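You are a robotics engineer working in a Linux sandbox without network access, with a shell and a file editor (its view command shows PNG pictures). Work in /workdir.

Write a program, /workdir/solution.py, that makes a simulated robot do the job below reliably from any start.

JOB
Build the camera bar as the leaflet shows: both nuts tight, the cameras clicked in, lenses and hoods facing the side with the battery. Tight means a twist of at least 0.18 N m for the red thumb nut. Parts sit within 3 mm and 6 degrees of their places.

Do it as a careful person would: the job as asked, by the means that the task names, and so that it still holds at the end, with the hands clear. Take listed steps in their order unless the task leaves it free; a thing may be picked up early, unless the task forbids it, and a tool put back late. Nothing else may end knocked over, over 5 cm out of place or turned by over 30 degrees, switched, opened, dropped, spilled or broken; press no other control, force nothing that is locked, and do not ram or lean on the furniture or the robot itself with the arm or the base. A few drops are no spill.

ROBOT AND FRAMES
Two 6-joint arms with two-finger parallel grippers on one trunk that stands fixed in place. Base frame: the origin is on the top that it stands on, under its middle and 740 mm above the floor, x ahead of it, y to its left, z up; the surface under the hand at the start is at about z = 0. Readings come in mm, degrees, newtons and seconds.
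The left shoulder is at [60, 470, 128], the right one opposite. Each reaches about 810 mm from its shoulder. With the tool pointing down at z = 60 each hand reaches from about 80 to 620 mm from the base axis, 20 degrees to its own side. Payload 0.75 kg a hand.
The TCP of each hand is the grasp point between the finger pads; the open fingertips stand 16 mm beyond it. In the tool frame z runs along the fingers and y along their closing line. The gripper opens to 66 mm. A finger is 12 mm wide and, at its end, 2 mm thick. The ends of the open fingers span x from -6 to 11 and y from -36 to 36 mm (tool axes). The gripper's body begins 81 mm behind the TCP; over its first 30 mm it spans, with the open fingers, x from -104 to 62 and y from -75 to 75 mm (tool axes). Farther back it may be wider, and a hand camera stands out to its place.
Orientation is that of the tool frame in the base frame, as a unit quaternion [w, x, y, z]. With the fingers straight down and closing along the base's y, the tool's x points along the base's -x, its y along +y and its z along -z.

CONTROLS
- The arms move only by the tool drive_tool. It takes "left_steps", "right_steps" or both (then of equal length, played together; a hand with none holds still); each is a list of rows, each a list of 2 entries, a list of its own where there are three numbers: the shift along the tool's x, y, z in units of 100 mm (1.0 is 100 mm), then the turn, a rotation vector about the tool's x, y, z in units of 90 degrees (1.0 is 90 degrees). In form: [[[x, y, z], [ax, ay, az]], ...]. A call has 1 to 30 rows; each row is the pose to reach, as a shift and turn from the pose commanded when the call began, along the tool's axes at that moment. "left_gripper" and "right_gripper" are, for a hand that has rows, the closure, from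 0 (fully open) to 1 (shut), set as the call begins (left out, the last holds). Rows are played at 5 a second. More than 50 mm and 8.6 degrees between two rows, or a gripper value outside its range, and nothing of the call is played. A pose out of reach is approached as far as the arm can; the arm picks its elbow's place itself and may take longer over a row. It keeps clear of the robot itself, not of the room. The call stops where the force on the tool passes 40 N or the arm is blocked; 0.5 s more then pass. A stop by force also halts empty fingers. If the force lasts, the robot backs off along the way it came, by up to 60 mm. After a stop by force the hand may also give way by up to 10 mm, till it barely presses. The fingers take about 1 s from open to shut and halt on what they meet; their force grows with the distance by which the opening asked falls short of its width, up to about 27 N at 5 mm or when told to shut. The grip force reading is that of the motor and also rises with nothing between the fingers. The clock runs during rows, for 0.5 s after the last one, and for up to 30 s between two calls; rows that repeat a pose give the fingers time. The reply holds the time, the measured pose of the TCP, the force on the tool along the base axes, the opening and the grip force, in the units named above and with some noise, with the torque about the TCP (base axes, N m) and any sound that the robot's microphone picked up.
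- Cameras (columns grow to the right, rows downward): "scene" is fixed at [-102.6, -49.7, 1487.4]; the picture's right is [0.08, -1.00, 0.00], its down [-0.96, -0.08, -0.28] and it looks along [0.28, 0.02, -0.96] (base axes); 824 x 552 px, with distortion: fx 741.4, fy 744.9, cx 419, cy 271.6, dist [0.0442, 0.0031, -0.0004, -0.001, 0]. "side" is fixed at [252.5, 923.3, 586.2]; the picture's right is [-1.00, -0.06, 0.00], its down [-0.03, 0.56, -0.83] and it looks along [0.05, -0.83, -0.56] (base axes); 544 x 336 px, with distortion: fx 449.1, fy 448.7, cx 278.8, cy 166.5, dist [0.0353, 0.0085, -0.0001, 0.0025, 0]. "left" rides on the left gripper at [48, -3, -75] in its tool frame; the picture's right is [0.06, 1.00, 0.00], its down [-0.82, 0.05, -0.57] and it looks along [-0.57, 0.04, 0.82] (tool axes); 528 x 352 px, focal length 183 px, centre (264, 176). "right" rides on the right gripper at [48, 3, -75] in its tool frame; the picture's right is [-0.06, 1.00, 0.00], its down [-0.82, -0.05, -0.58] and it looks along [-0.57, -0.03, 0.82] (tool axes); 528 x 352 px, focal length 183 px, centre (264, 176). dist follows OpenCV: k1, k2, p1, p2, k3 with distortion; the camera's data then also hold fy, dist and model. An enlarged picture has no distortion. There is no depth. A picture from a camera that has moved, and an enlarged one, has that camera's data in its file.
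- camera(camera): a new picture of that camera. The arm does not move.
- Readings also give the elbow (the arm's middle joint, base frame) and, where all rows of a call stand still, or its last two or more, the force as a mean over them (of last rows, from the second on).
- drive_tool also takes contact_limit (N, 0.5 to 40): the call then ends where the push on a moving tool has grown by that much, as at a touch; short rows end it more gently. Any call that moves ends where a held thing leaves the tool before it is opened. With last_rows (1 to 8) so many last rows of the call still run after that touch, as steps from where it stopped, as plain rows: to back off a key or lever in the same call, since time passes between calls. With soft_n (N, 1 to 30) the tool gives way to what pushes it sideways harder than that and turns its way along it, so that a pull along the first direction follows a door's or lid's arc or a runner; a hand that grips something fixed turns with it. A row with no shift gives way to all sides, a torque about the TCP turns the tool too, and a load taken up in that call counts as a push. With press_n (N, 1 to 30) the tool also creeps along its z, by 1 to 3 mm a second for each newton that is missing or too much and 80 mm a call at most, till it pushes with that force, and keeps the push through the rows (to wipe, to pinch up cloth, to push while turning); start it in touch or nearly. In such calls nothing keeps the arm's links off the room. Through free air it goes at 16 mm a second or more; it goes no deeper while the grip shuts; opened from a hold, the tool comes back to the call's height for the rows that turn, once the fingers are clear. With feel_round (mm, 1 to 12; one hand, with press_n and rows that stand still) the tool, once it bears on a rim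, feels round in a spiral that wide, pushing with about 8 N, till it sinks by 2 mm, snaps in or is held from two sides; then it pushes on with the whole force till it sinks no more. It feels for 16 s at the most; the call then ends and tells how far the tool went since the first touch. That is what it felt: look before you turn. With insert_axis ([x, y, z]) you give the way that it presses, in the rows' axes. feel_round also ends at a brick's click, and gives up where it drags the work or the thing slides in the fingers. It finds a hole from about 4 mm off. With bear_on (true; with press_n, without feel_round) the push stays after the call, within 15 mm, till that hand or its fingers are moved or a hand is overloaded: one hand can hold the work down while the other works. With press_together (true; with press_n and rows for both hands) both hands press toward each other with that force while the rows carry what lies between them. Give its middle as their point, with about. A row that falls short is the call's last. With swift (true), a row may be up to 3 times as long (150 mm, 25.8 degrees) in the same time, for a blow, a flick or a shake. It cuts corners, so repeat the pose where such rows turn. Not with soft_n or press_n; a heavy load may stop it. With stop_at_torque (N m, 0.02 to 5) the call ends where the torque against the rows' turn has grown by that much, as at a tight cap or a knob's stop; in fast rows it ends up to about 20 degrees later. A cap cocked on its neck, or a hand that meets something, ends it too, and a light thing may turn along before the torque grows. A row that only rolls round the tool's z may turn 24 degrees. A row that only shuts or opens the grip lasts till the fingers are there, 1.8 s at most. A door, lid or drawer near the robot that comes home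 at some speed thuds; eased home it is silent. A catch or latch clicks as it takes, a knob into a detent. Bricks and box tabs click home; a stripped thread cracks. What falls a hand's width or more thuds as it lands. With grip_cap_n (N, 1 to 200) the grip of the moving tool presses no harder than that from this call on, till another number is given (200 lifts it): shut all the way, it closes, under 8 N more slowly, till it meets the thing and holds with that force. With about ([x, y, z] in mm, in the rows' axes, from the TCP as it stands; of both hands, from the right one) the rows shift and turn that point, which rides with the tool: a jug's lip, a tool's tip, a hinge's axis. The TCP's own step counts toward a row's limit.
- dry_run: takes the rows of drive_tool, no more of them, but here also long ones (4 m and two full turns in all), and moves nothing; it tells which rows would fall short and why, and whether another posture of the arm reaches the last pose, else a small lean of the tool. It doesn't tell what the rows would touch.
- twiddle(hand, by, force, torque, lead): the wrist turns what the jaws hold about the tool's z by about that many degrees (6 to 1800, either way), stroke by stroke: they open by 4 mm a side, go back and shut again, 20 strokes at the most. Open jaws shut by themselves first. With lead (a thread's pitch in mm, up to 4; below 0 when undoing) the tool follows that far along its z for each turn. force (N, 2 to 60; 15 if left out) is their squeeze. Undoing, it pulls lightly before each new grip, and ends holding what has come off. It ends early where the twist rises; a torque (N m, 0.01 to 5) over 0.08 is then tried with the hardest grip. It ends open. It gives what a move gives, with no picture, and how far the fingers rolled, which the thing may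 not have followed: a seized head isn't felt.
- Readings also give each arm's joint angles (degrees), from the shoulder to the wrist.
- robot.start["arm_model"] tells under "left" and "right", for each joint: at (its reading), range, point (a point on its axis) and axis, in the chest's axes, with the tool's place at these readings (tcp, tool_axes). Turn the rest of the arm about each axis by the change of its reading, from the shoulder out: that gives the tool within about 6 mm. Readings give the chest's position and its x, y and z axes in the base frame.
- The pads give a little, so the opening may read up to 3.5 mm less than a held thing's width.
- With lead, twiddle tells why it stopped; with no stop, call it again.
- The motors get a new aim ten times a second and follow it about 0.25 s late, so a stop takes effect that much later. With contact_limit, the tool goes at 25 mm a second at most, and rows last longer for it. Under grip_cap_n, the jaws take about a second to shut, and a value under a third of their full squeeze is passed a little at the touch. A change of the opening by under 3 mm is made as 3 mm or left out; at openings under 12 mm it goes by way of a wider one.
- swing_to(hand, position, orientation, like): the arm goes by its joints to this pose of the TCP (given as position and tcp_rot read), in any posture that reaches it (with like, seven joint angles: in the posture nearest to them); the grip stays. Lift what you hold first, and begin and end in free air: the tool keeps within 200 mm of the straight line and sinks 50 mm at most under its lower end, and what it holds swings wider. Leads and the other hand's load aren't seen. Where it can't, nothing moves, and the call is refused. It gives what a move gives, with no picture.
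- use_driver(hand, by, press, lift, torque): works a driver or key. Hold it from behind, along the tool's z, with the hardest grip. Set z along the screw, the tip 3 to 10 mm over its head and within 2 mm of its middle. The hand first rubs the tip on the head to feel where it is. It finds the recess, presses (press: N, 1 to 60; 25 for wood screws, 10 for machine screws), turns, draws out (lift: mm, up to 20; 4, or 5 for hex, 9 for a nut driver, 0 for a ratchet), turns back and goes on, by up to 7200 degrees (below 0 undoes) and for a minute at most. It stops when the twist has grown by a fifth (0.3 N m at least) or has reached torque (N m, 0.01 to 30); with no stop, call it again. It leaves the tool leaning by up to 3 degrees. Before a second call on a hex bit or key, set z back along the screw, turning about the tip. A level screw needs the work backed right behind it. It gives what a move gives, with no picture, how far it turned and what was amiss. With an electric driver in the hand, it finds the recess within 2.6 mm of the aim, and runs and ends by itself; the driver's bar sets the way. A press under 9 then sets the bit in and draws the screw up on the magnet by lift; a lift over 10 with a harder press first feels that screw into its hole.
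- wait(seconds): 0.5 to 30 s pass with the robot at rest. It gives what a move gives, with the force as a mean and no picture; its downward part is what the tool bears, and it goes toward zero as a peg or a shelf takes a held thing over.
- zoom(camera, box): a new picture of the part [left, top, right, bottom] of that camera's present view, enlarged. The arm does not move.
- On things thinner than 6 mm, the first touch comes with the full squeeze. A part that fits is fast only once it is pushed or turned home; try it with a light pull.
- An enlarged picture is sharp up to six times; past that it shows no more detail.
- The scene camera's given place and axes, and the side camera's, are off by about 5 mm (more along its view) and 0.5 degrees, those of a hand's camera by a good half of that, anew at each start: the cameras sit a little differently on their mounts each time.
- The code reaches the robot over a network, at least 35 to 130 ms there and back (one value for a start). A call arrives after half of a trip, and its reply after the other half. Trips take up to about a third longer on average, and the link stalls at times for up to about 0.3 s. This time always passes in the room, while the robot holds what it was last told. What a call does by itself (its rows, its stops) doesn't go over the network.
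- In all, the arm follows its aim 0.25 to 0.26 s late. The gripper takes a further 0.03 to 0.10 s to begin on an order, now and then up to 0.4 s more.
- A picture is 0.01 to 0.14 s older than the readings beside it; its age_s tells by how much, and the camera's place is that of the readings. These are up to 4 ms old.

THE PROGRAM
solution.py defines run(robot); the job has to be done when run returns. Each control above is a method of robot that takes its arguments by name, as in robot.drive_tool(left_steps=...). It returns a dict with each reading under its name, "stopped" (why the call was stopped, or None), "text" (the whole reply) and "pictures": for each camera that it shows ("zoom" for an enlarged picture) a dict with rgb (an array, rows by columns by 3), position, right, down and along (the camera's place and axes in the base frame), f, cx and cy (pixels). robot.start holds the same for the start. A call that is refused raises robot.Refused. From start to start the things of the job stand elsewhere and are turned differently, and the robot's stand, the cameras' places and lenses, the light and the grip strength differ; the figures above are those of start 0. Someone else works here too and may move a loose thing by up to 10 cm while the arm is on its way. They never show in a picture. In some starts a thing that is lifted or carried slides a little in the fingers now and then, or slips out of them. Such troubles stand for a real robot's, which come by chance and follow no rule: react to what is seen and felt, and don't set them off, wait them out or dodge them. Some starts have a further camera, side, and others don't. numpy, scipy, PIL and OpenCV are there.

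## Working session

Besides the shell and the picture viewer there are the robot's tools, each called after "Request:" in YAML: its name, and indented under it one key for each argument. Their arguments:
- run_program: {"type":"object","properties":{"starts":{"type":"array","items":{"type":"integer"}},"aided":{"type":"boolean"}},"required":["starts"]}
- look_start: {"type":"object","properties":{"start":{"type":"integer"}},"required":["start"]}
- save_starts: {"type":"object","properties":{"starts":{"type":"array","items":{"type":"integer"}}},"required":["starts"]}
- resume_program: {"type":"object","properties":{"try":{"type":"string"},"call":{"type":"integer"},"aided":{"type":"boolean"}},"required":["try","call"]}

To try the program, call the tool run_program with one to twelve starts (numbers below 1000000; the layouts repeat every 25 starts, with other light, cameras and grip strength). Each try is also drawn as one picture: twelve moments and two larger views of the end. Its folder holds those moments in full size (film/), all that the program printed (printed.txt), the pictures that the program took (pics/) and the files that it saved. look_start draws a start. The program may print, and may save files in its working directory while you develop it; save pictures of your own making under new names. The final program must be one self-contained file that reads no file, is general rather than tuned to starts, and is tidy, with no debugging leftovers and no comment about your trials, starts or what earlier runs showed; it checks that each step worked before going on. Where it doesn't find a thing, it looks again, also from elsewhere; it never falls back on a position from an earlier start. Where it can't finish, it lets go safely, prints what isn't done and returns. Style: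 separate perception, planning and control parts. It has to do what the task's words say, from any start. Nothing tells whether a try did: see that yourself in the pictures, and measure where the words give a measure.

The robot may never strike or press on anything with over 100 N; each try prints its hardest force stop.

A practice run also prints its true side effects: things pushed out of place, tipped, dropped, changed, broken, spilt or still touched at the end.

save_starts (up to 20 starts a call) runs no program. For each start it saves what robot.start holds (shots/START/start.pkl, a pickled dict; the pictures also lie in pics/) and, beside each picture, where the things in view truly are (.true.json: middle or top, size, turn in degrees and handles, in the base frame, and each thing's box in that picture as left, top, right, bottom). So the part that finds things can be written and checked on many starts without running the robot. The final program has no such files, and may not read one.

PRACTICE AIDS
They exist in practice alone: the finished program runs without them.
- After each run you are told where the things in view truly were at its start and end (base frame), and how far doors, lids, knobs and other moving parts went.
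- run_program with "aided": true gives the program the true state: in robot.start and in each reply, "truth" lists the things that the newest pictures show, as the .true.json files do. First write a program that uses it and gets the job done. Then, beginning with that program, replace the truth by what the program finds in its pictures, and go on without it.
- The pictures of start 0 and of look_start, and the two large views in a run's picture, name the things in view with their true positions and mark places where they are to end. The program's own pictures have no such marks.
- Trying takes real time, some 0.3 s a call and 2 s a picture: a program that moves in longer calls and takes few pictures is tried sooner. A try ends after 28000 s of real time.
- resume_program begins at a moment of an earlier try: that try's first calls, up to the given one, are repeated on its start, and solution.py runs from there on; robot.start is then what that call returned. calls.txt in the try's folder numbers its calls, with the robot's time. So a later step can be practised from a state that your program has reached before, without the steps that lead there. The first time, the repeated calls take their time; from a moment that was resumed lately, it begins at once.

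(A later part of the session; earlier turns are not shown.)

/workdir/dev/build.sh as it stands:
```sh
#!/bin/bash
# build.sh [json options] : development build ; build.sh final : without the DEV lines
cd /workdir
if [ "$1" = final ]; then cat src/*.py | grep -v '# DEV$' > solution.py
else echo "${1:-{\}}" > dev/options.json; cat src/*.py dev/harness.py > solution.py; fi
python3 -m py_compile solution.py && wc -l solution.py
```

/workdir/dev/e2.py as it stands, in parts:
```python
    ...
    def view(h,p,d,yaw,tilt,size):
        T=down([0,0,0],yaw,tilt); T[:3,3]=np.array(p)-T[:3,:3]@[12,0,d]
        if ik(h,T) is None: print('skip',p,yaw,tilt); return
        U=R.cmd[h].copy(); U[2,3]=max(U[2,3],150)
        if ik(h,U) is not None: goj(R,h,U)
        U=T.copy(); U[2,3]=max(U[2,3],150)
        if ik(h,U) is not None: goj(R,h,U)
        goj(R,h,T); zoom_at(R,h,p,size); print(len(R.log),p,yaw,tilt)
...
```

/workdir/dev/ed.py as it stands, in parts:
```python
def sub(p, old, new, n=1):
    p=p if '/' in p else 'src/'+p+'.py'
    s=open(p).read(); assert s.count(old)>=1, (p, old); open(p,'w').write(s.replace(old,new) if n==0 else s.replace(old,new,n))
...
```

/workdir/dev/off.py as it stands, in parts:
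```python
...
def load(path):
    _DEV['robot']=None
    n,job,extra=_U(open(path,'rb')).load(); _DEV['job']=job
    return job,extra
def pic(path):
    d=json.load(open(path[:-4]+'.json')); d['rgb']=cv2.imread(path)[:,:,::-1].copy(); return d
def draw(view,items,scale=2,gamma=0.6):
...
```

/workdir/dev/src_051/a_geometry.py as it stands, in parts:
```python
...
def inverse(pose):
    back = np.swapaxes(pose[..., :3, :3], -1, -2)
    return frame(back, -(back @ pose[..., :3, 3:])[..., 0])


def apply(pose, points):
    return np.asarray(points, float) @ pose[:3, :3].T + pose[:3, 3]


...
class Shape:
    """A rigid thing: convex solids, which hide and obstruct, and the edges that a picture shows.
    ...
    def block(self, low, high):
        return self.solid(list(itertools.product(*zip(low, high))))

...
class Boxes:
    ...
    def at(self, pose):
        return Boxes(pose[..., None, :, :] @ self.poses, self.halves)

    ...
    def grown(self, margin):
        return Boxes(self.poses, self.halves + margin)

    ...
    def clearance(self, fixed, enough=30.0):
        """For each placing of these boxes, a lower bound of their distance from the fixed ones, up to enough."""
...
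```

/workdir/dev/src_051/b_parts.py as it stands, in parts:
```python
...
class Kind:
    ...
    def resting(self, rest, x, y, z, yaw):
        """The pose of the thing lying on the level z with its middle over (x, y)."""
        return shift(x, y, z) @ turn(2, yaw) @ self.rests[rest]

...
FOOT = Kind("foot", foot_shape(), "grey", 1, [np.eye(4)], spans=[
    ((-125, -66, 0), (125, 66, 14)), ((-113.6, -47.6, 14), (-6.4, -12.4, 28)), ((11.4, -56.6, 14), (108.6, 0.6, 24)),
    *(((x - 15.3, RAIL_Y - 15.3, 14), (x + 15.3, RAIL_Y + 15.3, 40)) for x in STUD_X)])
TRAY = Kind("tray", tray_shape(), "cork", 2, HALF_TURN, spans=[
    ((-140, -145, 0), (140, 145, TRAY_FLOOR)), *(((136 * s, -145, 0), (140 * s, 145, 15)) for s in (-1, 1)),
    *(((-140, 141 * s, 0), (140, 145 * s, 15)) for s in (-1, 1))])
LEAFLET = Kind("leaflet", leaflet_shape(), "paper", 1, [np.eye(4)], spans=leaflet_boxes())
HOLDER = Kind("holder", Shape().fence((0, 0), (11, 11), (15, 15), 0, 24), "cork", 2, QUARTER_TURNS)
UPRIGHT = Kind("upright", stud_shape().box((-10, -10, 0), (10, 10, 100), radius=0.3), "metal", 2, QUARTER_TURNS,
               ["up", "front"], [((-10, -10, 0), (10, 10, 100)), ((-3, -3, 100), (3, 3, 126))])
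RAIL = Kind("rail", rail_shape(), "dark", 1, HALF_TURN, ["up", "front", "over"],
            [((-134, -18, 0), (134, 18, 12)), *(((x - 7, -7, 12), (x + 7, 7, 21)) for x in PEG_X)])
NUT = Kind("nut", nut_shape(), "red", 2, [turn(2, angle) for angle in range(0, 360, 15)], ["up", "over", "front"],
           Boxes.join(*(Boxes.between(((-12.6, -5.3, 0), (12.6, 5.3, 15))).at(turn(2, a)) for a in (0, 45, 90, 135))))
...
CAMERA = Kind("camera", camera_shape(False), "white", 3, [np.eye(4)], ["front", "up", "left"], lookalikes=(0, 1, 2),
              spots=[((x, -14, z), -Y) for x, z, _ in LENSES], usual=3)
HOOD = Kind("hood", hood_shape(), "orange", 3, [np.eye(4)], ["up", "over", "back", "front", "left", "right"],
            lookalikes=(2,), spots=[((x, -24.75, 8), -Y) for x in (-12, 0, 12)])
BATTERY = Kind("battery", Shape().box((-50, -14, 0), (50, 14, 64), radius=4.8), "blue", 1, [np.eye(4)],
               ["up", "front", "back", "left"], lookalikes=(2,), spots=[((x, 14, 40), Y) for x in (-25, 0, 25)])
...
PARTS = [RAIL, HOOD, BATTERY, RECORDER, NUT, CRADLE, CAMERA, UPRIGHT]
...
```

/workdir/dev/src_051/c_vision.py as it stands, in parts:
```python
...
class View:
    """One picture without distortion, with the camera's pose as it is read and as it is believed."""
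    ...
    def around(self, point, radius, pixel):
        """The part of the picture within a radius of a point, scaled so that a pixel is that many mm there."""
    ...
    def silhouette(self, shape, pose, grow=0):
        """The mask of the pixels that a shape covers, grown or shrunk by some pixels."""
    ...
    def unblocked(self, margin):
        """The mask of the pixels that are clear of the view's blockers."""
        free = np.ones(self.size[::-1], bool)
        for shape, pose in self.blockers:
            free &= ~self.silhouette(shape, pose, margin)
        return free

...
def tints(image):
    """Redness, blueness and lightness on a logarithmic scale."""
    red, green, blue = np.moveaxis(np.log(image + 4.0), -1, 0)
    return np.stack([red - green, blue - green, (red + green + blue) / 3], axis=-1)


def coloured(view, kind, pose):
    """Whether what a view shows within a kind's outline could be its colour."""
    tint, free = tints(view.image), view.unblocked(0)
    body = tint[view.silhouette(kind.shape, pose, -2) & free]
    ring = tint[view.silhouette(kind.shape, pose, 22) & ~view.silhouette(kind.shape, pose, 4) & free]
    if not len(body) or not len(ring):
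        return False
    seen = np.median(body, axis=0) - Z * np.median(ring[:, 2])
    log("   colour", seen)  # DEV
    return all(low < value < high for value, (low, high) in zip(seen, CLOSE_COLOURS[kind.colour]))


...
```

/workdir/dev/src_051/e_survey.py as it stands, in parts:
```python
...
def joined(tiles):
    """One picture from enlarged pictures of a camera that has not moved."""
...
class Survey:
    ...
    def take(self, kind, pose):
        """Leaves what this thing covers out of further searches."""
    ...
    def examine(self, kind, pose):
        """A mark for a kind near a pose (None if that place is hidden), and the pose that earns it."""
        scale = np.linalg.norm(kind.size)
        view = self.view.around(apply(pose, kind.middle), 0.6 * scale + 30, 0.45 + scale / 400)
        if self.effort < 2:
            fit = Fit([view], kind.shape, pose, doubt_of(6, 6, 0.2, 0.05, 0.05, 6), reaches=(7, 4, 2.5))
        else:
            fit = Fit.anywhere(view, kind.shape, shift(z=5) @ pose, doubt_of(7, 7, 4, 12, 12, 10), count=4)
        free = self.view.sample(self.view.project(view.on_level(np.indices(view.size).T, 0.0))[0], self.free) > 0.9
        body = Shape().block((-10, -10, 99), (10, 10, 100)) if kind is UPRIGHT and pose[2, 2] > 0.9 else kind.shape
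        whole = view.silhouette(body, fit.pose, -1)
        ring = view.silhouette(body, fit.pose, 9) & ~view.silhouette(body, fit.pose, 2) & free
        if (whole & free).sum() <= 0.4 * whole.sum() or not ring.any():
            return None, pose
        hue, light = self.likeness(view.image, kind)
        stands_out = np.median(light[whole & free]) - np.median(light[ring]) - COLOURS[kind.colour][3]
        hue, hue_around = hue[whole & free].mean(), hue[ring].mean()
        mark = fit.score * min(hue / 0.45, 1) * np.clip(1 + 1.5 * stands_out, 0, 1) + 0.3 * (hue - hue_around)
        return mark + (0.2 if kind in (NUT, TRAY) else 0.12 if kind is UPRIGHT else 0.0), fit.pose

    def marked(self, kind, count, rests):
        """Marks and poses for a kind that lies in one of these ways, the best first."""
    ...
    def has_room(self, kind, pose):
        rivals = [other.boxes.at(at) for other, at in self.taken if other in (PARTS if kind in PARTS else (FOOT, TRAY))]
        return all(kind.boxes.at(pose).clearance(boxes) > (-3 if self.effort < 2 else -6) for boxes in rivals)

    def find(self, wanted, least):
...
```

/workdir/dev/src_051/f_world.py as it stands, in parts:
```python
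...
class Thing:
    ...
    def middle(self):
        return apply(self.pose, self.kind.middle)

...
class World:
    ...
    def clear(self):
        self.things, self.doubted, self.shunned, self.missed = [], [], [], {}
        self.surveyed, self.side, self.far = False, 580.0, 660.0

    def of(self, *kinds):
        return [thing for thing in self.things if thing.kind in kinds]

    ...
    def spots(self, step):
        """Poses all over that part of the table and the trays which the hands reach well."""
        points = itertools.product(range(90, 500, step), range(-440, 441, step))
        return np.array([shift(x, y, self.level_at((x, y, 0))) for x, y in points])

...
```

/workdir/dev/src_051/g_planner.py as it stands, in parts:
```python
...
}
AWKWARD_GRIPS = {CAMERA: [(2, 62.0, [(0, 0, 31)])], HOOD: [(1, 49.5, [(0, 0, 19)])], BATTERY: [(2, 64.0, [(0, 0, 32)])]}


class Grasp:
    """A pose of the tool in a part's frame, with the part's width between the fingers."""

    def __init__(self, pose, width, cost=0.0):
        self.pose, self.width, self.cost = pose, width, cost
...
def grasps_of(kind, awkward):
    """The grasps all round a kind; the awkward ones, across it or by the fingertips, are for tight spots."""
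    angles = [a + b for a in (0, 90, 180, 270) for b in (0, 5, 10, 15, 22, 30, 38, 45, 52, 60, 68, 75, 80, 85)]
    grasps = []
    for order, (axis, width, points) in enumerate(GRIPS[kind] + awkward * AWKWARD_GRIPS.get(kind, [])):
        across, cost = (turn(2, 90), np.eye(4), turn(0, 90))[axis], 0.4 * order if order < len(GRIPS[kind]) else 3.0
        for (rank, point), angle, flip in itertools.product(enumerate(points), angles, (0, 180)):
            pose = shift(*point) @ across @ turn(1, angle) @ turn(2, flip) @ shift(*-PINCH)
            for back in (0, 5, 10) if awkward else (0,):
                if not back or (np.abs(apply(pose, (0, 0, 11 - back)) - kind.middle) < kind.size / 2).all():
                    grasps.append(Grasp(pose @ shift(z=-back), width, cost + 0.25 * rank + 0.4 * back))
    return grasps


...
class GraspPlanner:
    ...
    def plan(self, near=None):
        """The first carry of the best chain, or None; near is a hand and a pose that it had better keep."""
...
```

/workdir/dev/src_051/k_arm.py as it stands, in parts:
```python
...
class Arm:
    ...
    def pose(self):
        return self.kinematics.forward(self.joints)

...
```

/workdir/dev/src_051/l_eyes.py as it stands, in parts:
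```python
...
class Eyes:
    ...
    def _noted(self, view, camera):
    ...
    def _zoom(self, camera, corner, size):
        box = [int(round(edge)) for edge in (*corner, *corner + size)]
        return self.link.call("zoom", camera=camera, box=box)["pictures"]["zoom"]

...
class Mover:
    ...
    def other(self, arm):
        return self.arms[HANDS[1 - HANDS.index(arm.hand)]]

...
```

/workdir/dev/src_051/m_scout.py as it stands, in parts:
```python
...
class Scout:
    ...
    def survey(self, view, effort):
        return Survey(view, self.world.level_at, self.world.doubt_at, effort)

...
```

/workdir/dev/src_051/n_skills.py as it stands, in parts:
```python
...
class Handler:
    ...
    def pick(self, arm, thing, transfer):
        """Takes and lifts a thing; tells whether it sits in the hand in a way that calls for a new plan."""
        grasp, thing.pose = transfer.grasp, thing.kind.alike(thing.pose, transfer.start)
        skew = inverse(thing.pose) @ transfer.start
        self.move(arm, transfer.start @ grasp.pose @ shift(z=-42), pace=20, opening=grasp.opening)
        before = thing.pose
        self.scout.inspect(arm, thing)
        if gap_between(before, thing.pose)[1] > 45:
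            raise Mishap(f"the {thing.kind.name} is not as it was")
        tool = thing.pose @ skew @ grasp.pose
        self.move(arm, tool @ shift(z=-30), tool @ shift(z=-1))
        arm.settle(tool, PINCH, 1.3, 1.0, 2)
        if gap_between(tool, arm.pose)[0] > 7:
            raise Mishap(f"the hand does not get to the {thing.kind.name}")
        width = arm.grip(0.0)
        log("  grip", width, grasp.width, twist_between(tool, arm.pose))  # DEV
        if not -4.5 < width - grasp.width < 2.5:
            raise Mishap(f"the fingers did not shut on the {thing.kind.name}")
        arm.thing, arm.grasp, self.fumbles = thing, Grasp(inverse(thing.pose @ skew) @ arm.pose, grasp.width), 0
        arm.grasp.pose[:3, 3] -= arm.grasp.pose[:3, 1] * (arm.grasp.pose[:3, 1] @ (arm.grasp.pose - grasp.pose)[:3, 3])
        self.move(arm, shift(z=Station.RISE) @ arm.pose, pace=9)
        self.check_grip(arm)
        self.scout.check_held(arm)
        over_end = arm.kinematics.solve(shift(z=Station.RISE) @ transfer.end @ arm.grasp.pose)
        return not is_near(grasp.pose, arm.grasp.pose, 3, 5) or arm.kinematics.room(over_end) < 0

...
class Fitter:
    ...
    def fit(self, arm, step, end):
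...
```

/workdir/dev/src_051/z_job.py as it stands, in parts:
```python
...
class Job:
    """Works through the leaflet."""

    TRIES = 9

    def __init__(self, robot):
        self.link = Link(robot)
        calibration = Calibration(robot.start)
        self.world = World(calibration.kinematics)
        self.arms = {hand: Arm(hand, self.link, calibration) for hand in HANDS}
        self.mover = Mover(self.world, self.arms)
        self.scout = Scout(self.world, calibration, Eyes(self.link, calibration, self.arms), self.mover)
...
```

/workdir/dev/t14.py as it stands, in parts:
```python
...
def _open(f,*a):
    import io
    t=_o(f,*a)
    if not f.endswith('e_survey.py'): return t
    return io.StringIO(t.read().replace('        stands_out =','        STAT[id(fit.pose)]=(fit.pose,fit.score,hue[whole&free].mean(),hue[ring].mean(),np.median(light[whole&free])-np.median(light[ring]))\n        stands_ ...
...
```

View /workdir/pics/v.png

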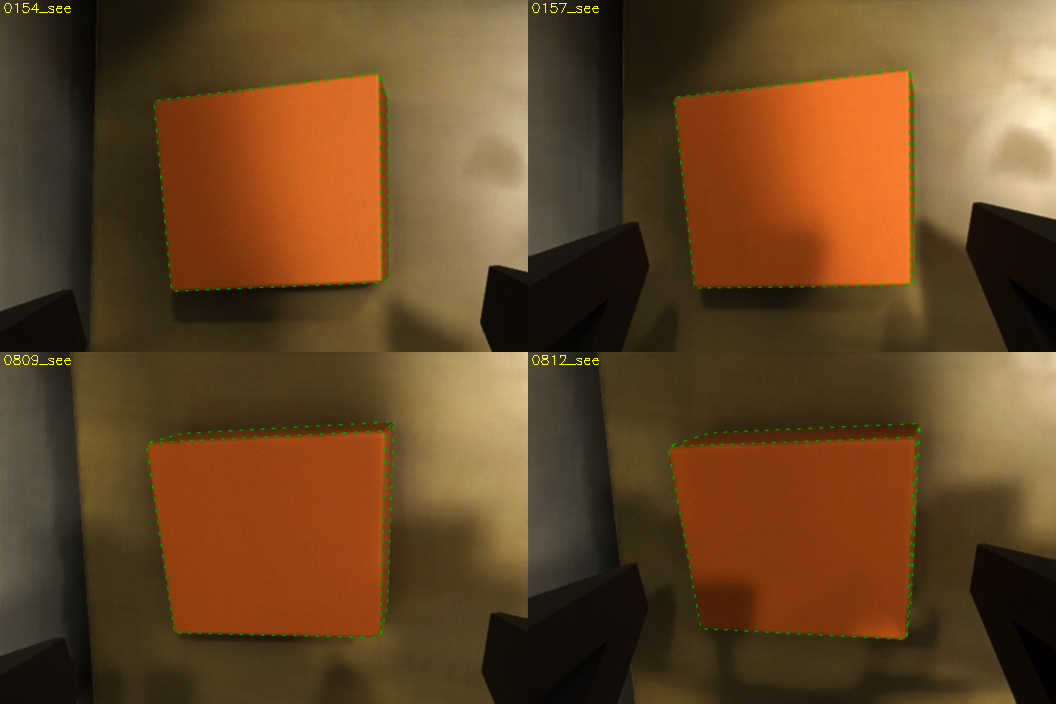

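```bash
cd /workdir && cat dev/ed.py dev/off.py && cat > /tmp/e1.py <<'EOF'
exec(open('dev/ed.py').read())
sub('g_planner', '''AWKWARD_GRIPS = {CAMERA: [(2, 62.0, [(0, 0, 31)])], HOOD: [(1, 49.5, [(0, 0, 19)])], BATTERY: [(2, 64.0, [(0, 0, 32)])]}
''', '''AWKWARD_GRIPS = {
    RAIL: [(axis, 13.8, [(0, 0, 20.4), (0, 0, 21.5)]) for axis in (0, 1)],
    CAMERA: [(2, 62.0, [(0, 0, 31)])],
    HOOD: [(1, 49.5, [(0, 0, 19)])],
    BATTERY: [(2, 64.0, [(0, 0, 32)])],
}
''')
sub('g_planner', '''    """The grasps all round a kind; the awkward ones, across it or by the fingertips, are for tight spots."""
    angles = [a + b for a in (0, 90, 180, 270) for b in (0, 5, 10, 15, 22, 30, 38, 45, 52, 60, 68, 75, 80, 85)]
    grasps = []
''', '''    """The grasps all round a kind; the awkward ones, across it, by a peg or by the fingertips, are for tight spots."""
    angles = [a + b for a in (0, 90, 180, 270) for b in (0, 5, 10, 15, 22, 30, 38, 45, 52, 60, 68, 75, 80, 85)]
    grasps, body = [], kind.boxes[0]
''')
sub('g_planner', '''                if not back or (np.abs(apply(pose, (0, 0, 11 - back)) - kind.middle) < kind.size / 2).all():
''', '''                if not back or (np.abs(apply(inverse(body.poses) @ pose, (0, 0, 11 - back))) < body.halves).all():
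''')
sub('n_skills', '''if not -4.5 < width - grasp.width < 2.5:''', '''if abs(width - grasp.width) > 4.2:''')
sub('z_job', 'TRIES = 9', 'TRIES = 12')
sub('c_vision', '''def coloured(view, kind, pose):
    """Whether what a view shows within a kind's outline could be its colour."""
    tint, free = tints(view.image), view.unblocked(0)
    body = tint[view.silhouette(kind.shape, pose, -2) & free]
''', '''def colour_bearer(kind, pose):
    """The shape that shows a kind's colour; the sides of a standing upright only mirror what is round it."""
    return Shape().block((-10, -10, 99), (10, 10, 100)) if kind is UPRIGHT and pose[2, 2] > 0.9 else kind.shape


def coloured(view, kind, pose):
    """Whether what a view shows within a kind's outline could be its colour."""
    tint, free = tints(view.image), view.unblocked(0)
    body = tint[view.silhouette(colour_bearer(kind, pose), pose, -2) & free]
''')
sub('e_survey', '''        body = Shape().block((-10, -10, 99), (10, 10, 100)) if kind is UPRIGHT and pose[2, 2] > 0.9 else kind.shape
''', '''        body = colour_bearer(kind, pose)
''')
sub('e_survey', '''        rivals = [other.boxes.at(at) for other, at in self.taken if other in (PARTS if kind in PARTS else (FOOT, TRAY))]
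        return all(kind.boxes.at(pose).clearance(boxes) > (-3 if self.effort < 2 else -6) for boxes in rivals)
''', '''        """Whether a thing could be there without being inside one that is known, or inside the leaflet's sheet."""
        group = PARTS + [LEAFLET] if kind in PARTS else [FOOT, TRAY]
        rivals = [(other.boxes[:1] if other is LEAFLET else other.boxes).at(at) for other, at in self.taken
                  if other in group]
        return all(kind.boxes.at(pose).clearance(boxes) > (-3 if self.effort < 2 else -6) for boxes in rivals)
''')
EOF
python3 /tmp/e1.py; ls runs/051_start122/pics | head -8;  ls runs/051_start122/state | head -50 | tr '\n' ' '; grep -n "def overlaps" -A10 src/f_world.py
```

```text
def sub(p, old, new, n=1):
    p=p if '/' in p else 'src/'+p+'.py'
    s=open(p).read(); assert s.count(old)>=1, (p, old); open(p,'w').write(s.replace(old,new) if n==0 else s.replace(old,new,n))
def between(p, a, b, new):
    p=p if '/' in p else 'src/'+p+'.py'
    s=open(p).read(); i=s.index(a); j=s.index(b,i) if b else len(s); open(p,'w').write(s[:i]+new+s[j:])
"""offline helpers: exec(open('/workdir/dev/off.py').read())"""
import glob, json, pickle, sys, os, types
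os.environ['OMP_NUM_THREADS']='1'
for _f in sorted(glob.glob('/workdir/src/*.py'))+['/workdir/dev/harness.py']: exec(compile(open(_f).read(),_f,'exec'),globals())
def log(*a):
    if VERBOSE: print(*map(_fmt,a))
VERBOSE=True
def keep_picture(*a): pass
def load(path):
    _DEV['robot']=None
    n,job,extra=_U(open(path,'rb')).load(); _DEV['job']=job
    return job,extra
def pic(path):
    d=json.load(open(path[:-4]+'.json')); d['rgb']=cv2.imread(path)[:,:,::-1].copy(); return d
def draw(view,items,scale=2,gamma=0.6):
    im=cv2.resize((255*(view.image[:,:,::-1]/255.)**gamma).astype(np.uint8),None,fx=scale,fy=scale,interpolation=cv2.INTER_CUBIC)
    for k,(shape,pose) in enumerate(items):
        c=Contour(view,shape,pose,[it for j,it in enumerate(items) if j!=k])
        for p,h in zip(c.pixels,c.half):
            a=((p-h*0.5+0.5)*scale-0.5)*16; b=((p+h*0.5+0.5)*scale-0.5)*16
            cv2.line(im,tuple(int(x) for x in a),tuple(int(x) for x in b),((0,255,0),(255,0,255))[k%2],1,cv2.LINE_AA,4)
    return im
000_left.json
000_left.png
000_right.json
000_right.png
000_scene.json
000_scene.png
000_side.json
000_side.png
1045.pkl 1064.pkl 1130.pkl 1147.pkl 1165.pkl 1182.pkl 1199.pkl 120.pkl 1217.pkl 1231.pkl 1249.pkl 1267.pkl 1289.pkl 1309.pkl 145.pkl 211.pkl 228.pkl 248.pkl 277.pkl 313.pkl 341.pkl 379.pkl 418.pkl 433.pkl 450.pkl 469.pkl 489.pkl 505.pkl 668.pkl 711.pkl 792.pkl 808.pkl 828.pkl 843.pkl 859.pkl 874.pkl 885.pkl 956.pkl 975.pkl 177:    def overlaps(self, thing, pose):
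178-        """Whether a thing at a pose would be where another part is known to be."""
179-        boxes = thing.kind.boxes.at(pose)
180-        return any(other.familiar and boxes.clearance(other.kind.boxes.at(other.pose)) < -9
181-                   for other in self.loose(thing.kind) if other is not thing)
182-
183-    def spots(self, step):
184-        """Poses all over that part of the table and the trays which the hands reach well."""
185-        points = itertools.product(range(90, 500, step), range(-440, 441, step))
186-        return np.array([shift(x, y, self.level_at((x, y, 0))) for x, y in points])
187-
```

```bash
cd /workdir && export OMP_NUM_THREADS=1 && ls runs/051_start122/pics | sed -n '40,75p' | tr '\n' ' '; grep -h leaflet runs/051*/log.txt; cat > /tmp/t1.py <<'EOF'
exec(open('/workdir/dev/off.py').read())
job,_=load('runs/051_start122/state/120.pkl')
w=job.world
L=w.of(LEAFLET)[0]; print(L.pose.round(2))
for t in w.things:
    if t.kind in PARTS: print(t.kind.name,t.middle.round(), t.kind.boxes.at(t.pose).clearance(LEAFLET.boxes[:1].at(L.pose)).round(1))
EOF
python3 /tmp/t1.py; grep -n "def table" -A22 src/l_eyes.py; grep -n "def shapes_near" -A8 src/f_world.py
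```

```text
029_left.png 030_zoom.json 030_zoom.png 035_left.json 035_left.png 036_zoom.json 036_zoom.png 040_left.json 040_left.png 041_zoom.json 041_zoom.png 045_left.json 045_left.png 046_zoom.json 046_zoom.png 050_left.json 050_left.png 051_zoom.json 051_zoom.png 056_left.json 056_left.png 057_zoom.json 057_zoom.png 062_left.json 062_left.png 063_zoom.json 063_zoom.png 066_left.json 066_left.png 068_zoom.json 068_zoom.png 075_right.json 075_right.png 076_zoom.json 076_zoom.png 080_right.json   13   leaflet 0.85 [517.38 -35.89 2.91]
 108   leaflet 0.85 [519.01 -41.02 3.69]
  16   leaflet 0.85 [515.45 -37.06 3.54]
 110   leaflet 0.85 [518.66 -39.25 4.55]
  13   leaflet 0.85 [510.9 28.42 1.15]
 108   leaflet 0.85 [521.87 25.24 4.8]
  16   leaflet 0.83 [507.35 -8.57 2.85]
 112   leaflet 0.84 [520.71 8.77 3.38]
  15   leaflet 0.85 [483.21 -4.34 3.55]
 116   leaflet 0.85 [469.69 -4.54 6.02]
  13   leaflet 0.85 [465.08 9.61 6.56]
 104   leaflet 0.85 [465.99 12.97 5.7]
  13   leaflet 0.83 [511.6 -42 1.12]
 107   leaflet 0.83 [513.84 -45.53 0.63]
  16   leaflet 0.85 [520.95 -3.13 7.37]
 116   leaflet 0.85 [517.9 -3.92 3.85]
  12   leaflet 0.82 [508.68 -4.49 1.73]
 106   leaflet 0.82 [518.03 -11.26 2.82]
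  12   leaflet 0.84 [514.24 -61.84 0.51]
 102   leaflet 0.83 [518.21 -54.58 4.26]
  16   leaflet 0.84 [521.67 -41.83 12.31]
 114   leaflet 0.85 [511.76 -39.4 5.33]
  16   leaflet 0.85 [508.14 -37.73 2.16]
 115   leaflet 0.85 [517.92 -46.29 2.86]
[[  1.    -0.01   0.01 511.76]
 [  0.01   1.     0.   -39.4 ]
 [ -0.01  -0.     1.     5.33]
 [  0.     0.     0.     1.  ]]
rail [411. 287.  15.] 30.0
hood [ 371. -312.   17.] 30.0
hood [ 185. -124.   13.] 30.0
battery [ 72. 112.  32.] 30.0
recorder [225. 364.  18.] 30.0
cradle [ 564. -467.   10.] 30.0
cradle [ 349. -425.   14.] 30.0
cradle [ 268. -324.   14.] 30.0
camera [459.  15.  14.] 10.9
camera [ 587. -332.   14.] 30.0
camera [ 183. -321.   14.] 30.0
nut [323. 266.  12.] 30.0
nut [251. 281.  12.] 30.0
upright [342. 389.  67.] 30.0
hood [ 222. -560.   13.] 30.0
upright [ 528. -209.   10.] -20.3
54:    def table(self):
55-        """The scene camera's view of the whole table, joined from enlarged pictures."""
56-        view = self.outlook("scene")
57-        pixels, depth = view.project(table_grid(20).reshape(-1, 3))
58-        pixels = pixels[view.inside(pixels)]
59-        zoom = np.clip(np.median(depth) / view.focal[0] / 0.7, 1.5, 4)
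60-        size, low, high = view.size / zoom, pixels.min(axis=0), pixels.max(axis=0)
61-        counts = np.ceil((high - low - size) / (size - 100 / zoom)).astype(int) + 1
62-        corners = itertools.product(*map(np.linspace, low, np.maximum(high - size, low), counts))
63-        tiles = [self._zoom("scene", np.array(corner), size) for corner in corners
64-                 if (np.abs(pixels - corner - size / 2) < 0.45 * size).all(axis=1).any()]
65-        return self._noted(View(joined(tiles)), "scene")
66-
67-
68-class Mover:
69-    """Takes an arm through free air, with the other one drawn up out of its way."""
70-
71-    PARKED = {"left": np.array([-8.0, -5, 35, 0, 30, 0]), "right": np.array([8.0, -5, 35, 0, 30, 0])}
72-
73-    def __init__(self, world, arms):
74-        self.world, self.arms = world, arms
75-        self.margins, self.trails = dict.fromkeys(HANDS, 25.0), dict.fromkeys(HANDS, ())
76-
192:    def shapes_near(self, point, *without, within=150):
193-        """The (shape, pose) pairs that may hide what is at a point."""
194-        return [(thing.kind.shape, thing.pose) for thing in self.near(point, within) if thing not in without]
195-
196-    def obstacles(self, *without):
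197-        """The table first, the robot's mast, the room beyond the table, and the things."""
198-        wall = Boxes.between(((-400, -self.side - 200, 0), (1100, -self.side, 1200)),
199-                             ((self.far, -900, 0), (1100, 900, 1200)))
200-        return Boxes.join(self.TABLE, self.MAST, wall, *(() if self.surveyed else (self.UNKNOWN,)),
```

```bash
cd /workdir && export OMP_NUM_THREADS=1 && cat > /tmp/e1.py <<'EOF'
exec(open('dev/ed.py').read())
sub('e_survey', '''        group = PARTS + [LEAFLET] if kind in PARTS else [FOOT, TRAY]
        rivals = [(other.boxes[:1] if other is LEAFLET else other.boxes).at(at) for other, at in self.taken
                  if other in group]
''', '''        rivals = [other.boxes.at(at) for other, at in self.taken if other in (PARTS if kind in PARTS else (FOOT, TRAY))]
        rivals += [other.boxes[:1].grown(-9).at(at) for other, at in self.taken if other is LEAFLET]
''')
EOF
python3 /tmp/e1.py; cat > /tmp/t1.py <<'EOF'
exec(open('/workdir/dev/off.py').read())
import time
job,_=load('runs/051_start107/state/289.pkl')
w=job.world
rail=w.of(RAIL)[0]
w.shunned.clear()
t=time.time()
tr=job.handler.plan(w.next_step, rail); print(time.time()-t, tr.grasp.width, tr.grasp.pose.round(2), tr.cost, tr.last)
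job,_=load('runs/051_start122/state/120.pkl')
w=job.world
P=sorted(glob.glob('runs/051_start122/pics/*_zoom.png'))
print([p.split('/')[-1] for p in P[18:40]])
EOF
python3 /tmp/t1.py; grep -n "zoom\|camera" runs/051_start122/calls.txt | sed -n '55,75p' | cut -c1-150
```

```text
  plan rail [431.49 162.54 10.8] left cost 3.2 last tilt 4/4 end [372 9 115] w 13.8
0.7777762413024902 13.8 [[ 1.    0.    0.09 -0.78]
 [ 0.   -1.    0.    0.  ]
 [ 0.09  0.   -1.   29.37]
 [ 0.    0.    0.    1.  ]] 3.1910840090592534 True
['051_zoom.png', '057_zoom.png', '063_zoom.png', '068_zoom.png', '076_zoom.png', '081_zoom.png', '087_zoom.png', '092_zoom.png', '098_zoom.png', '1000_zoom.png', '1008_zoom.png', '1011_zoom.png', '1018_zoom.png', '1022_zoom.png', '1025_zoom.png', '1033_zoom.png', '1045_zoom.png', '1048_zoom.png', '104_zoom.png', '1055_zoom.png', '1059_zoom.png', '1064_zoom.png']
107:107 167.4 s zoom
108:108 167.5 s zoom
109:109 167.6 s zoom
110:110 167.7 s zoom
111:111 167.8 s zoom
112:112 167.9 s zoom
113:113 168.0 s zoom
114:114 168.1 s zoom
117:117 191.4 s camera
120:120 199.9 s camera
125:125 219.4 s camera
126:126 219.4 s zoom
128:128 224.6 s camera
129:129 224.8 s zoom
134:134 238.7 s zoom
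135:135 238.8 s zoom
136:136 238.8 s zoom
137:137 238.9 s zoom
138:138 239.1 s zoom
139:139 239.1 s zoom
140:140 239.2 s zoom
```

```bash
cd /workdir && export OMP_NUM_THREADS=1 && diff -r dev/src_051 src | head -90; ls runs/051_start122/pics | sort -n | awk -F_ '$1>=118 && $1<=150' | grep png | tr '\n' ' '
```

```text
diff -r dev/src_051/c_vision.py src/c_vision.py
359a360,364
> def colour_bearer(kind, pose):
>     """The shape that shows a kind's colour; the sides of a standing upright only mirror what is round it."""
>     return Shape().block((-10, -10, 99), (10, 10, 100)) if kind is UPRIGHT and pose[2, 2] > 0.9 else kind.shape
> 
> 
363c368
<     body = tint[view.silhouette(kind.shape, pose, -2) & free]
---
>     body = tint[view.silhouette(colour_bearer(kind, pose), pose, -2) & free]
diff -r dev/src_051/e_survey.py src/e_survey.py
129c129
<         body = Shape().block((-10, -10, 99), (10, 10, 100)) if kind is UPRIGHT and pose[2, 2] > 0.9 else kind.shape
---
>         body = colour_bearer(kind, pose)
152a153
>         """Whether a thing could be there without being inside one that is known, or inside the leaflet's sheet."""
153a155
>         rivals += [other.boxes[:1].grown(-9).at(at) for other, at in self.taken if other is LEAFLET]
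diff -r dev/src_051/g_planner.py src/g_planner.py
114c114,119
< AWKWARD_GRIPS = {CAMERA: [(2, 62.0, [(0, 0, 31)])], HOOD: [(1, 49.5, [(0, 0, 19)])], BATTERY: [(2, 64.0, [(0, 0, 32)])]}
---
> AWKWARD_GRIPS = {
>     RAIL: [(axis, 13.8, [(0, 0, 20.4), (0, 0, 21.5)]) for axis in (0, 1)],
>     CAMERA: [(2, 62.0, [(0, 0, 31)])],
>     HOOD: [(1, 49.5, [(0, 0, 19)])],
>     BATTERY: [(2, 64.0, [(0, 0, 32)])],
> }
126c131
<     """The grasps all round a kind; the awkward ones, across it or by the fingertips, are for tight spots."""
---
>     """The grasps all round a kind; the awkward ones, across it, by a peg or by the fingertips, are for tight spots."""
128c133
<     grasps = []
---
>     grasps, body = [], kind.boxes[0]
134c139
<                 if not back or (np.abs(apply(pose, (0, 0, 11 - back)) - kind.middle) < kind.size / 2).all():
---
>                 if not back or (np.abs(apply(inverse(body.poses) @ pose, (0, 0, 11 - back))) < body.halves).all():
diff -r dev/src_051/n_skills.py src/n_skills.py
129c129
<         if not -4.5 < width - grasp.width < 2.5:
---
>         if abs(width - grasp.width) > 4.2:
diff -r dev/src_051/z_job.py src/z_job.py
10c10
<     TRIES = 9
---
>     TRIES = 12
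120_right.png 121_zoom.png 124_zoom.png 125_zoom.png 126_zoom.png 127_zoom.png 128_zoom.png 129_zoom.png 130_zoom.png 131_zoom.png 132_zoom.png 133_zoom.png 135_zoom.png 136_zoom.png 137_zoom.png 141_right.png 145_right.png 
```

```bash
cd /workdir && export OMP_NUM_THREADS=1 && cat > /tmp/t1.py <<'EOF'
exec(open('/workdir/dev/off.py').read())
job,_=load('runs/051_start122/state/120.pkl')
w=job.world
tiles=[pic('runs/051_start122/pics/%03d_zoom.png'%k) for k in list(range(124,134))+[135,136,137]]
print([ (round(t['f']),np.round(t['position'])) for t in tiles][:14])
tiles=[t for t in tiles if t['position'][2]>1000]
eyes=job.scout.eyes
view=eyes._noted(View(joined(tiles)),'scene')
s=job.scout.survey(view,0)
for t in w.things:
    if t.kind is not UPRIGHT and t.kind is not HOLDER: s.take(t.kind,t.pose)
for m,p in s.marked(UPRIGHT,2,['up']): print(round(m,2),apply(p,UPRIGHT.middle).round())
for x,y in ((340,324),(342,389)):
    pose=UPRIGHT.resting('up',x,y,4,0)
    print(s.examine(UPRIGHT,pose)[0])
v=view.around(np.array([340,350,60.]),130,0.4)
cv2.imwrite('pics/v.png',draw(v,[(UPRIGHT.shape,UPRIGHT.resting('up',340,324,4,0))],1))
EOF
python3 /tmp/t1.py
```

```text
[(3342, array([-210., -304., 1442.])), (2234, array([-210., -304., 1442.])), (2244, array([-210., -304., 1442.])), (2229, array([-210., -304., 1442.])), (2245, array([-210., -304., 1442.])), (2228, array([-210., -304., 1442.])), (2227, array([-210., -304., 1442.])), (2226, array([-210., -304., 1442.])), (2227, array([-210., -304., 1442.])), (2236, array([-210., -304., 1442.])), (2241, array([-210., -304., 1442.])), (2226, array([-210., -304., 1442.])), (2244, array([-210., -304., 1442.]))]
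0.95 [342. 389.  67.]
0.78 [340. 324.  67.]
0.55 [ 712. -605.   63.]
0.43 [671. 449.  63.]
0.38 [282. 573.  63.]
0.35 [642. 511.  63.]
0.32 [193. 510.  63.]
0.7925468552028399
0.9546493779251614
```

View /workdir/pics/v.png

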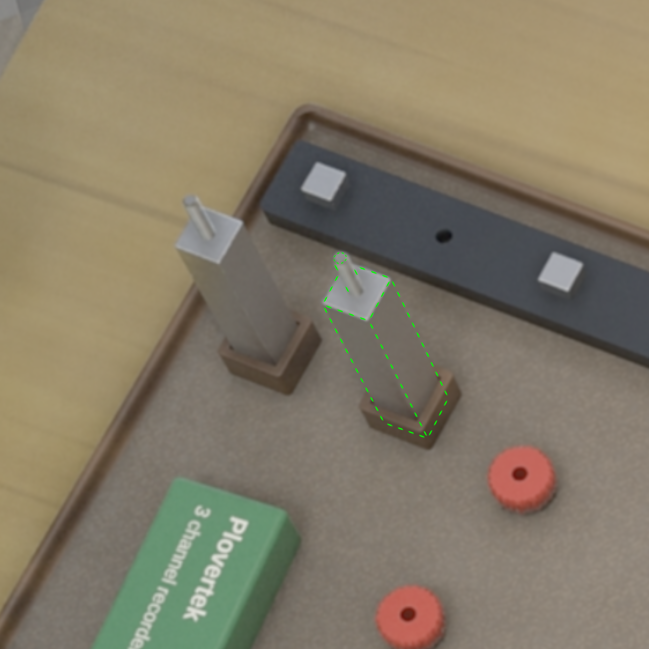

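```bash
cd /workdir && export OMP_NUM_THREADS=1 && cat > /tmp/t2.py <<'EOF'
exec(open('/workdir/dev/off.py').read())
VERBOSE=False
for run in sorted(glob.glob('runs/047_*')+glob.glob('runs/051_*'))[int(sys.argv[1])::2]:
    states=sorted(glob.glob(run+'/state/*.pkl'),key=lambda p:int(p.split('/')[-1][:-4]))
    job,_=load(states[0]); w=job.world
    names=sorted(glob.glob(run+'/pics/*.json'),key=lambda p:int(p.split('/')[-1].split('_')[0]))
    groups=[[]]
    for n in names[:170]:
        d=json.load(open(n))
        if 'zoom' in n and d['position'][2]>1000: groups[-1].append((n,d['f']))
        else: groups.append([])
    g=[g for g in groups if len(g)>=6][1]
    f=np.median([x[1] for x in g])
    tiles=[pic(n[:-5]+'.png') for n,ff in g if abs(ff-f)<0.03*f]
    view=job.scout.eyes._noted(View(joined(tiles)),'scene')
    s=job.scout.survey(view,0)
    for t in w.things:
        if t.kind in (FOOT,TRAY,LEAFLET): s.take(t.kind,t.pose)
    first=[round(m,2) for m,p in s.marked(UPRIGHT,2,['up'])]
    for t in w.things:
        if t.kind not in (UPRIGHT,HOLDER): s.take(t.kind,t.pose)
    print(run,first,[round(m,2) for m,p in s.marked(UPRIGHT,2,['up'])][:4],flush=True)
EOF
(python3 /tmp/t2.py 0 > /tmp/o0 2>&1 & python3 /tmp/t2.py 1 > /tmp/o1 2>&1; wait); cat /tmp/o0 /tmp/o1 | sed 's/np.float64(\([^)]*\))/\1/g'
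```

```text
runs/047_start19 [1.0, 0.9, 0.7, 0.54, 0.51, 0.51, 0.39] [1.0, 0.9, 0.46, 0.38]
runs/047_start21 [1.01, 0.96, 0.69, 0.56, 0.52, 0.5, 0.46] [1.01, 0.96, 0.39, 0.35]
runs/047_start23 [0.87, 0.76, 0.55, 0.54, 0.45, 0.45, 0.44] [0.87, 0.79, 0.4, 0.36]
runs/051_start102 [1.0, 0.97, 0.59, 0.57, 0.54, 0.51, 0.48] [1.0, 0.97, 0.49, 0.4]
runs/051_start106 [1.1, 1.05, 0.66, 0.63, 0.57, 0.48, 0.48] [1.1, 1.05, 0.47, 0.45]
runs/051_start108 [0.55, 0.51, 0.49, 0.48, 0.48, 0.45, 0.39] [0.47, 0.46, 0.45, 0.37]
runs/051_start110 [0.92, 0.84, 0.61, 0.52, 0.52, 0.5, 0.46] [0.95, 0.86, 0.39, 0.38]
runs/051_start113 [0.96, 0.9, 0.52, 0.51, 0.47, 0.46, 0.43] [0.96, 0.9, 0.47, 0.39]
runs/051_start122 [0.9, 0.74, 0.62, 0.55, 0.51, 0.48, 0.45] [0.9, 0.75, 0.53, 0.41]
runs/047_start20 [0.98, 0.96, 0.63, 0.59, 0.56, 0.5, 0.5] [0.96, 0.94, 0.53, 0.41]
runs/047_start22 [1.01, 1.0, 0.6, 0.57, 0.53, 0.51, 0.48] [1.01, 1.0, 0.42, 0.34]
runs/047_start24 [0.95, 0.94, 0.67, 0.52, 0.49, 0.49, 0.43] [0.95, 0.94, 0.49, 0.46]
runs/051_start104 [1.05, 1.0, 0.58, 0.53, 0.51, 0.5, 0.48] [1.05, 1.0, 0.44, 0.35]
runs/051_start107 [0.99, 0.98, 0.7, 0.57, 0.55, 0.54, 0.53] [0.99, 0.98, 0.35, 0.33]
runs/051_start109 [0.87, 0.86, 0.53, 0.46, 0.44, 0.37, 0.3] [0.88, 0.87, 0.38, 0.35]
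runs/051_start112 [0.98, 0.92, 0.6, 0.58, 0.57, 0.55, 0.5] [0.98, 0.92, 0.4, 0.37]
runs/051_start115 [0.97, 0.9, 0.7, 0.49, 0.48, 0.45, 0.37] [0.97, 0.9, 0.41, 0.39]
runs/051_start123 [0.95, 0.91, 0.58, 0.52, 0.46, 0.46, 0.45] [0.95, 0.91, 0.42, 0.39]
```

```bash
cd /workdir && export OMP_NUM_THREADS=1 && cat > /tmp/e1.py <<'EOF'
exec(open('dev/ed.py').read())
sub('e_survey', '''        return mark + (0.2 if kind in (NUT, TRAY) else 0.12 if kind is UPRIGHT else 0.0), fit.pose
''', '''        return mark + {NUT: 0.2, TRAY: 0.2, UPRIGHT: 0.12 if self.effort else 0.18}.get(kind, 0.0), fit.pose
''')
EOF
python3 /tmp/e1.py; dev/build.sh '{"stop":"nut","resume":"/workdir/runs/051_start107/state/260.pkl","pictures":true}'
```

```text
3240 solution.py
```

Request:
resume_program:
  try: "051_start107"
  call: 260

```text
start 107: the program ran to its end; ended at 448 s after 35 calls; force stops 0; side effects: none; picture: runs/052_start107/film.png
truly, at the start (base frame, mm): camera bar foot middle [335.0, 10.0, 20.0], turned -90.0 degrees; upright middle [370.0, 431.0, 67.0], turned -87.0 degrees; upright middle [373.0, 366.0, 67.0], turned -87.0 degrees; camera rail middle [447.0, 335.0, 15.0], turned -87.0 degrees; camera cradle middle [56.0, -250.0, 10.0], turned 99.0 degrees; sun hood middle [260.0, -255.0, 18.0], turned -115.0 degrees; camera cradle middle [550.0, -298.0, 10.0], turned 11.0 degrees; sun hood middle [365.0, -295.0, 18.0], turned -90.0 degrees; camera cradle middle [294.0, -357.0, 14.0], turned 5.0 degrees; sun hood middle [669.0, -272.0, 14.0], turned 136.0 degrees; bar battery middle [135.0, 43.0, 32.0], turned 1.0 degrees; green recorder middle [279.0, 255.0, 18.0], turned -87.0 degrees; red thumb nut middle [344.0, 316.0, 12.0],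 turned -132.0 degrees; red thumb nut middle [441.0, 113.0, 8.0], turned 5.0 degrees; bar camera middle [452.0, 17.0, 14.0], turned 139.0 degrees; bar camera middle [390.0, -526.0, 14.0], turned 88.0 degrees
truly, at the end (base frame, mm): camera bar foot middle [335.0, 10.0, 20.0], turned -90.0 degrees; upright middle [371.0, -46.0, 77.0], turned 180.0 degrees; upright middle [371.0, 66.0, 77.0], turned -90.0 degrees; camera rail middle [372.0, 10.0, 125.0], turned 90.0 degrees; camera cradle middle [56.0, -250.0, 10.0], turned 99.0 degrees; sun hood middle [260.0, -255.0, 18.0], turned -115.0 degrees; camera cradle middle [550.0, -298.0, 10.0], turned 11.0 degrees; sun hood middle [365.0, -295.0, 18.0], turned -90.0 degrees; camera cradle middle [294.0, -357.0, 14.0], turned 5.0 degrees; sun hood middle [669.0, -272.0, 14.0], turned 136.0 degrees; bar battery middle [135.0, 43.0, 32.0], turned 1.0 degrees; green recorder middle [279.0, 256.0, 18.0], turned -87.0 degrees; red thumb nut middle [344.0, 316.0, 12.0], turned -132.0 degrees; red thumb nut middle [502.0, 119.0, 8.0], turned -1.0 degrees; bar camera middle [210.0, -98.0, 14.0], turned 30.0 degrees; bar camera middle [129.0, -139.0, 14.0], turned 90.0 degrees
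```

```bash
cd /workdir; cut -c1-150 runs/052_start107/log.txt | head -60; ls runs/052_start107/dbg
```

```text
 260 == checkpoint rail sim 398 s, real 308 s, cpu 1 s
 260   plan rail [431.77 161.65 14.3] left cost 3.2 last tilt 4/4 end [372 9 115] w 13.8
 260   travel left [-38 31 67 -3 86 -38] 2
 264   inspect rail 0.85 111.34 [-0.92 0.72 0.04 0.02 0.04 0.15]
 264   reconsidered True 0.85 44.32 0.85 44.37 [0 -0 1]
 264   reconsidered False 0.85 44.32 0.85 44.60 [0 -0.01 1]
 264    colour [-0.03 0.07 -0.14]
 264    own edges 0.84 48.53
 264    neighbour tray 0.77 41.38 [1.99 -1.59 0.03 0.05 0.04 -0.91]
 264    neighbour nut 0.66 8.57 [-0.41 -0.54 -0.01 -0 -0 -0]
 264   plan rail [430.86 162.36 10.54] left cost 3.5 last tilt 5/4 end [372 9 115] w 13.8
 267   inspect rail 0.85 96.67 [0.02 -0.12 0.1 -0.04 -0 -0.03]
 267    neighbour tray 0.71 26.98 [0.88 -1.19 0.03 -0.05 -0.02 1]
 267    neighbour nut 0.06 5.20 [-0.15 -0.6 0.02 0 0 -0]
 268    settle [-0.5 0.85 -1.86 -0.1 0.17 -0.12]
 269    settle [-0.47 0.25 0.12 0.13 -0 -0.02]
 270   grip 13.50 13.80 [0.53 -0.01 -0.43 -0.12 -0 0.03]
 273   held 0.85 77.76 [-0.44 -0.49 -0.37 -0.04 0.06 -0.22]
 273   travel left [-55 44 32 -3 100 -145] 3
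 275 == checkpoint over rail sim 428 s, real 343 s, cpu 8 s
 278   held 0.82 102.33 [0.13 -0.08 -0.01 0.02 -0.29 0.03]
 278   build 0.85 190.32 [-0.15 0.62 -0.51 -0.17 -0.03 0.09]
 278   refine upright 1 0.00 0.00 [0 0 0 0 0 0]
 278   refine upright 1 0.00 0.00 [0 0 0 0 0 0]
 278   line up 2.49 0.65
 279    settle [-0.18 -0.32 9.67 -0.71 -0.59 -0.4]
 280    settle [1.06 -0.77 3.14 -0.6 -0.54 -0.07]
 281    settle [-0.23 0.16 6.11 -0.46 -0.13 0.07]
 282    settle [-0.16 -0.09 4.96 -0.4 -0.09 0.06]
 283    settle [0.33 -0.23 4.13 -0.26 -0.37 0.05]
 284    settle [0.83 -0.58 0.93 -0.21 -0.34 0.08]
 286   landed [0 0] [0.56 -0.02 -5.65] [9.9 -14.5 -0.5]
 290   held 0.84 125.56 [0.05 0.02 0.05 -0.06 -0.08 0.04]
 290   build 0.84 211.59 [-0.06 0.12 -0.2 0.58 0.09 -0.24]
 290   refine upright 1 0.61 11.00 [-0.01 0.08 0.01 -0.02 0.01 0]
 290   refine upright 1 0.63 10.73 [0.17 -0.11 0 0.02 0.03 0]
 290   down [0.28 0.22 0.48 0.04 -0.06 0.07] [8.8 -12.8 2.8]
 292   drawn back 0 [1.17 0.79 0.83 -0.02 -0.16 0.25]
 295   build 0.81 328.97 [1.18 -0.55 3.51 -0.48 -0.59 0.16]
 295   seat 0.85 162.75 [0.19 0.34 -3.44 -0.36 0.11 -0.08]
 295 == checkpoint nut sim 448 s, real 368 s, cpu 10 s
0264_see.jpg
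0267_see.jpg
0273_held.jpg
0278_aim.jpg
0290_aim.jpg
0295_seat.jpg
```

```bash
cd /workdir && rm -rf dev/src_053 && cp -r src dev/src_053 && dev/build.sh final && grep -nE "DEV|[^a-z_.]log\(|keep_picture|checkpoint|open\(|note_call|note_lag|_tb|describe\(" solution.py; awk 'length>120' solution.py | wc -l; python3 -m pyflakes solution.py 2>/dev/null | head; python3 -c "
import ast,sys
t=ast.parse(open('solution.py').read()); print('ok', len(t.body))
import runpy; g=runpy.run_path('solution.py'); print(g['run'])"; sed -n 1,45p solution.py; grep -nE "^\s*#" solution.py | grep -v "====" | cut -c1-140
```

```text
3076 solution.py
1414:    def reopen(self, step):
2361:                world.reopen(step)
0
ok 114
<function run at 0x7ffba9a198a0>
"""Builds the camera bar with two arms.

Lengths are in mm, angles in degrees unless a name says otherwise, poses are 4 x 4 matrices.
The file has five parts: geometry, perception, planning, control and the job itself.
"""
import contextlib
import copy
import itertools

import cv2
import numpy as np
from scipy.sparse.csgraph import dijkstra
from scipy.spatial import ConvexHull
from scipy.spatial.transform import Rotation

HANDS = ("left", "right")
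X, Y, Z = np.eye(3)


class Failure(Exception):
    """A step that cannot be done."""


class Mishap(Exception):
    """Something that did not go as planned, and that a fresh look and another try may mend."""


# ======================================================================================
# GEOMETRY: poses
# ======================================================================================

def unit(v):
    v = np.asarray(v, float)
    return v / np.maximum(np.linalg.norm(v, axis=-1, keepdims=True), 1e-12)


def shift(x=0.0, y=0.0, z=0.0):
    pose = np.eye(4)
    pose[:3, 3] = x, y, z
    return pose


def turn(axis, degrees):
    """A turn about the x (0), y (1) or z (2) axis."""
    c, s = np.cos(np.radians(degrees)), np.sin(np.radians(degrees))
29:# GEOMETRY: poses
114:# GEOMETRY: shapes
292:# GEOMETRY: the arms
382:# GEOMETRY: the parts, with z up as they are built in, x along the rail and -y to the front
495:# Redness, blueness, their spread, and by how much a thing of the colour is at least lighter than what is round it.
499:# The ranges of redness, blueness and lightness against what is round it that a colour has in a hand's close view.
571:# What tells the ends of a kind apart, and the length of the body that is much the same both ways round.
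606:# PERCEPTION: pictures and the edges in them
1037:# PERCEPTION: where the hands and the cameras truly are
1112:# PERCEPTION: finding things anywhere on the table
1301:# PLANNING: what stands where
1502:# PLANNING: ways through the room
1595:# PLANNING: grasps, and where to set a part down to grasp it anew
1600:# For each kind: the axis along which the fingers close, its width there, and the points to pinch, best first.
1833:# PLANNING: where to look from
1927:# CONTROL: the robot and its arms
1951:    # By how much each joint's aim leads it while it moves down (first row) and up (second row) its scale.
2138:# CONTROL: the cameras, and the arms' ways through the room
2263:# CONTROL: looking, to keep the world up to date
2548:# CONTROL: taking, carrying and fitting parts
3003:# THE JOB
```

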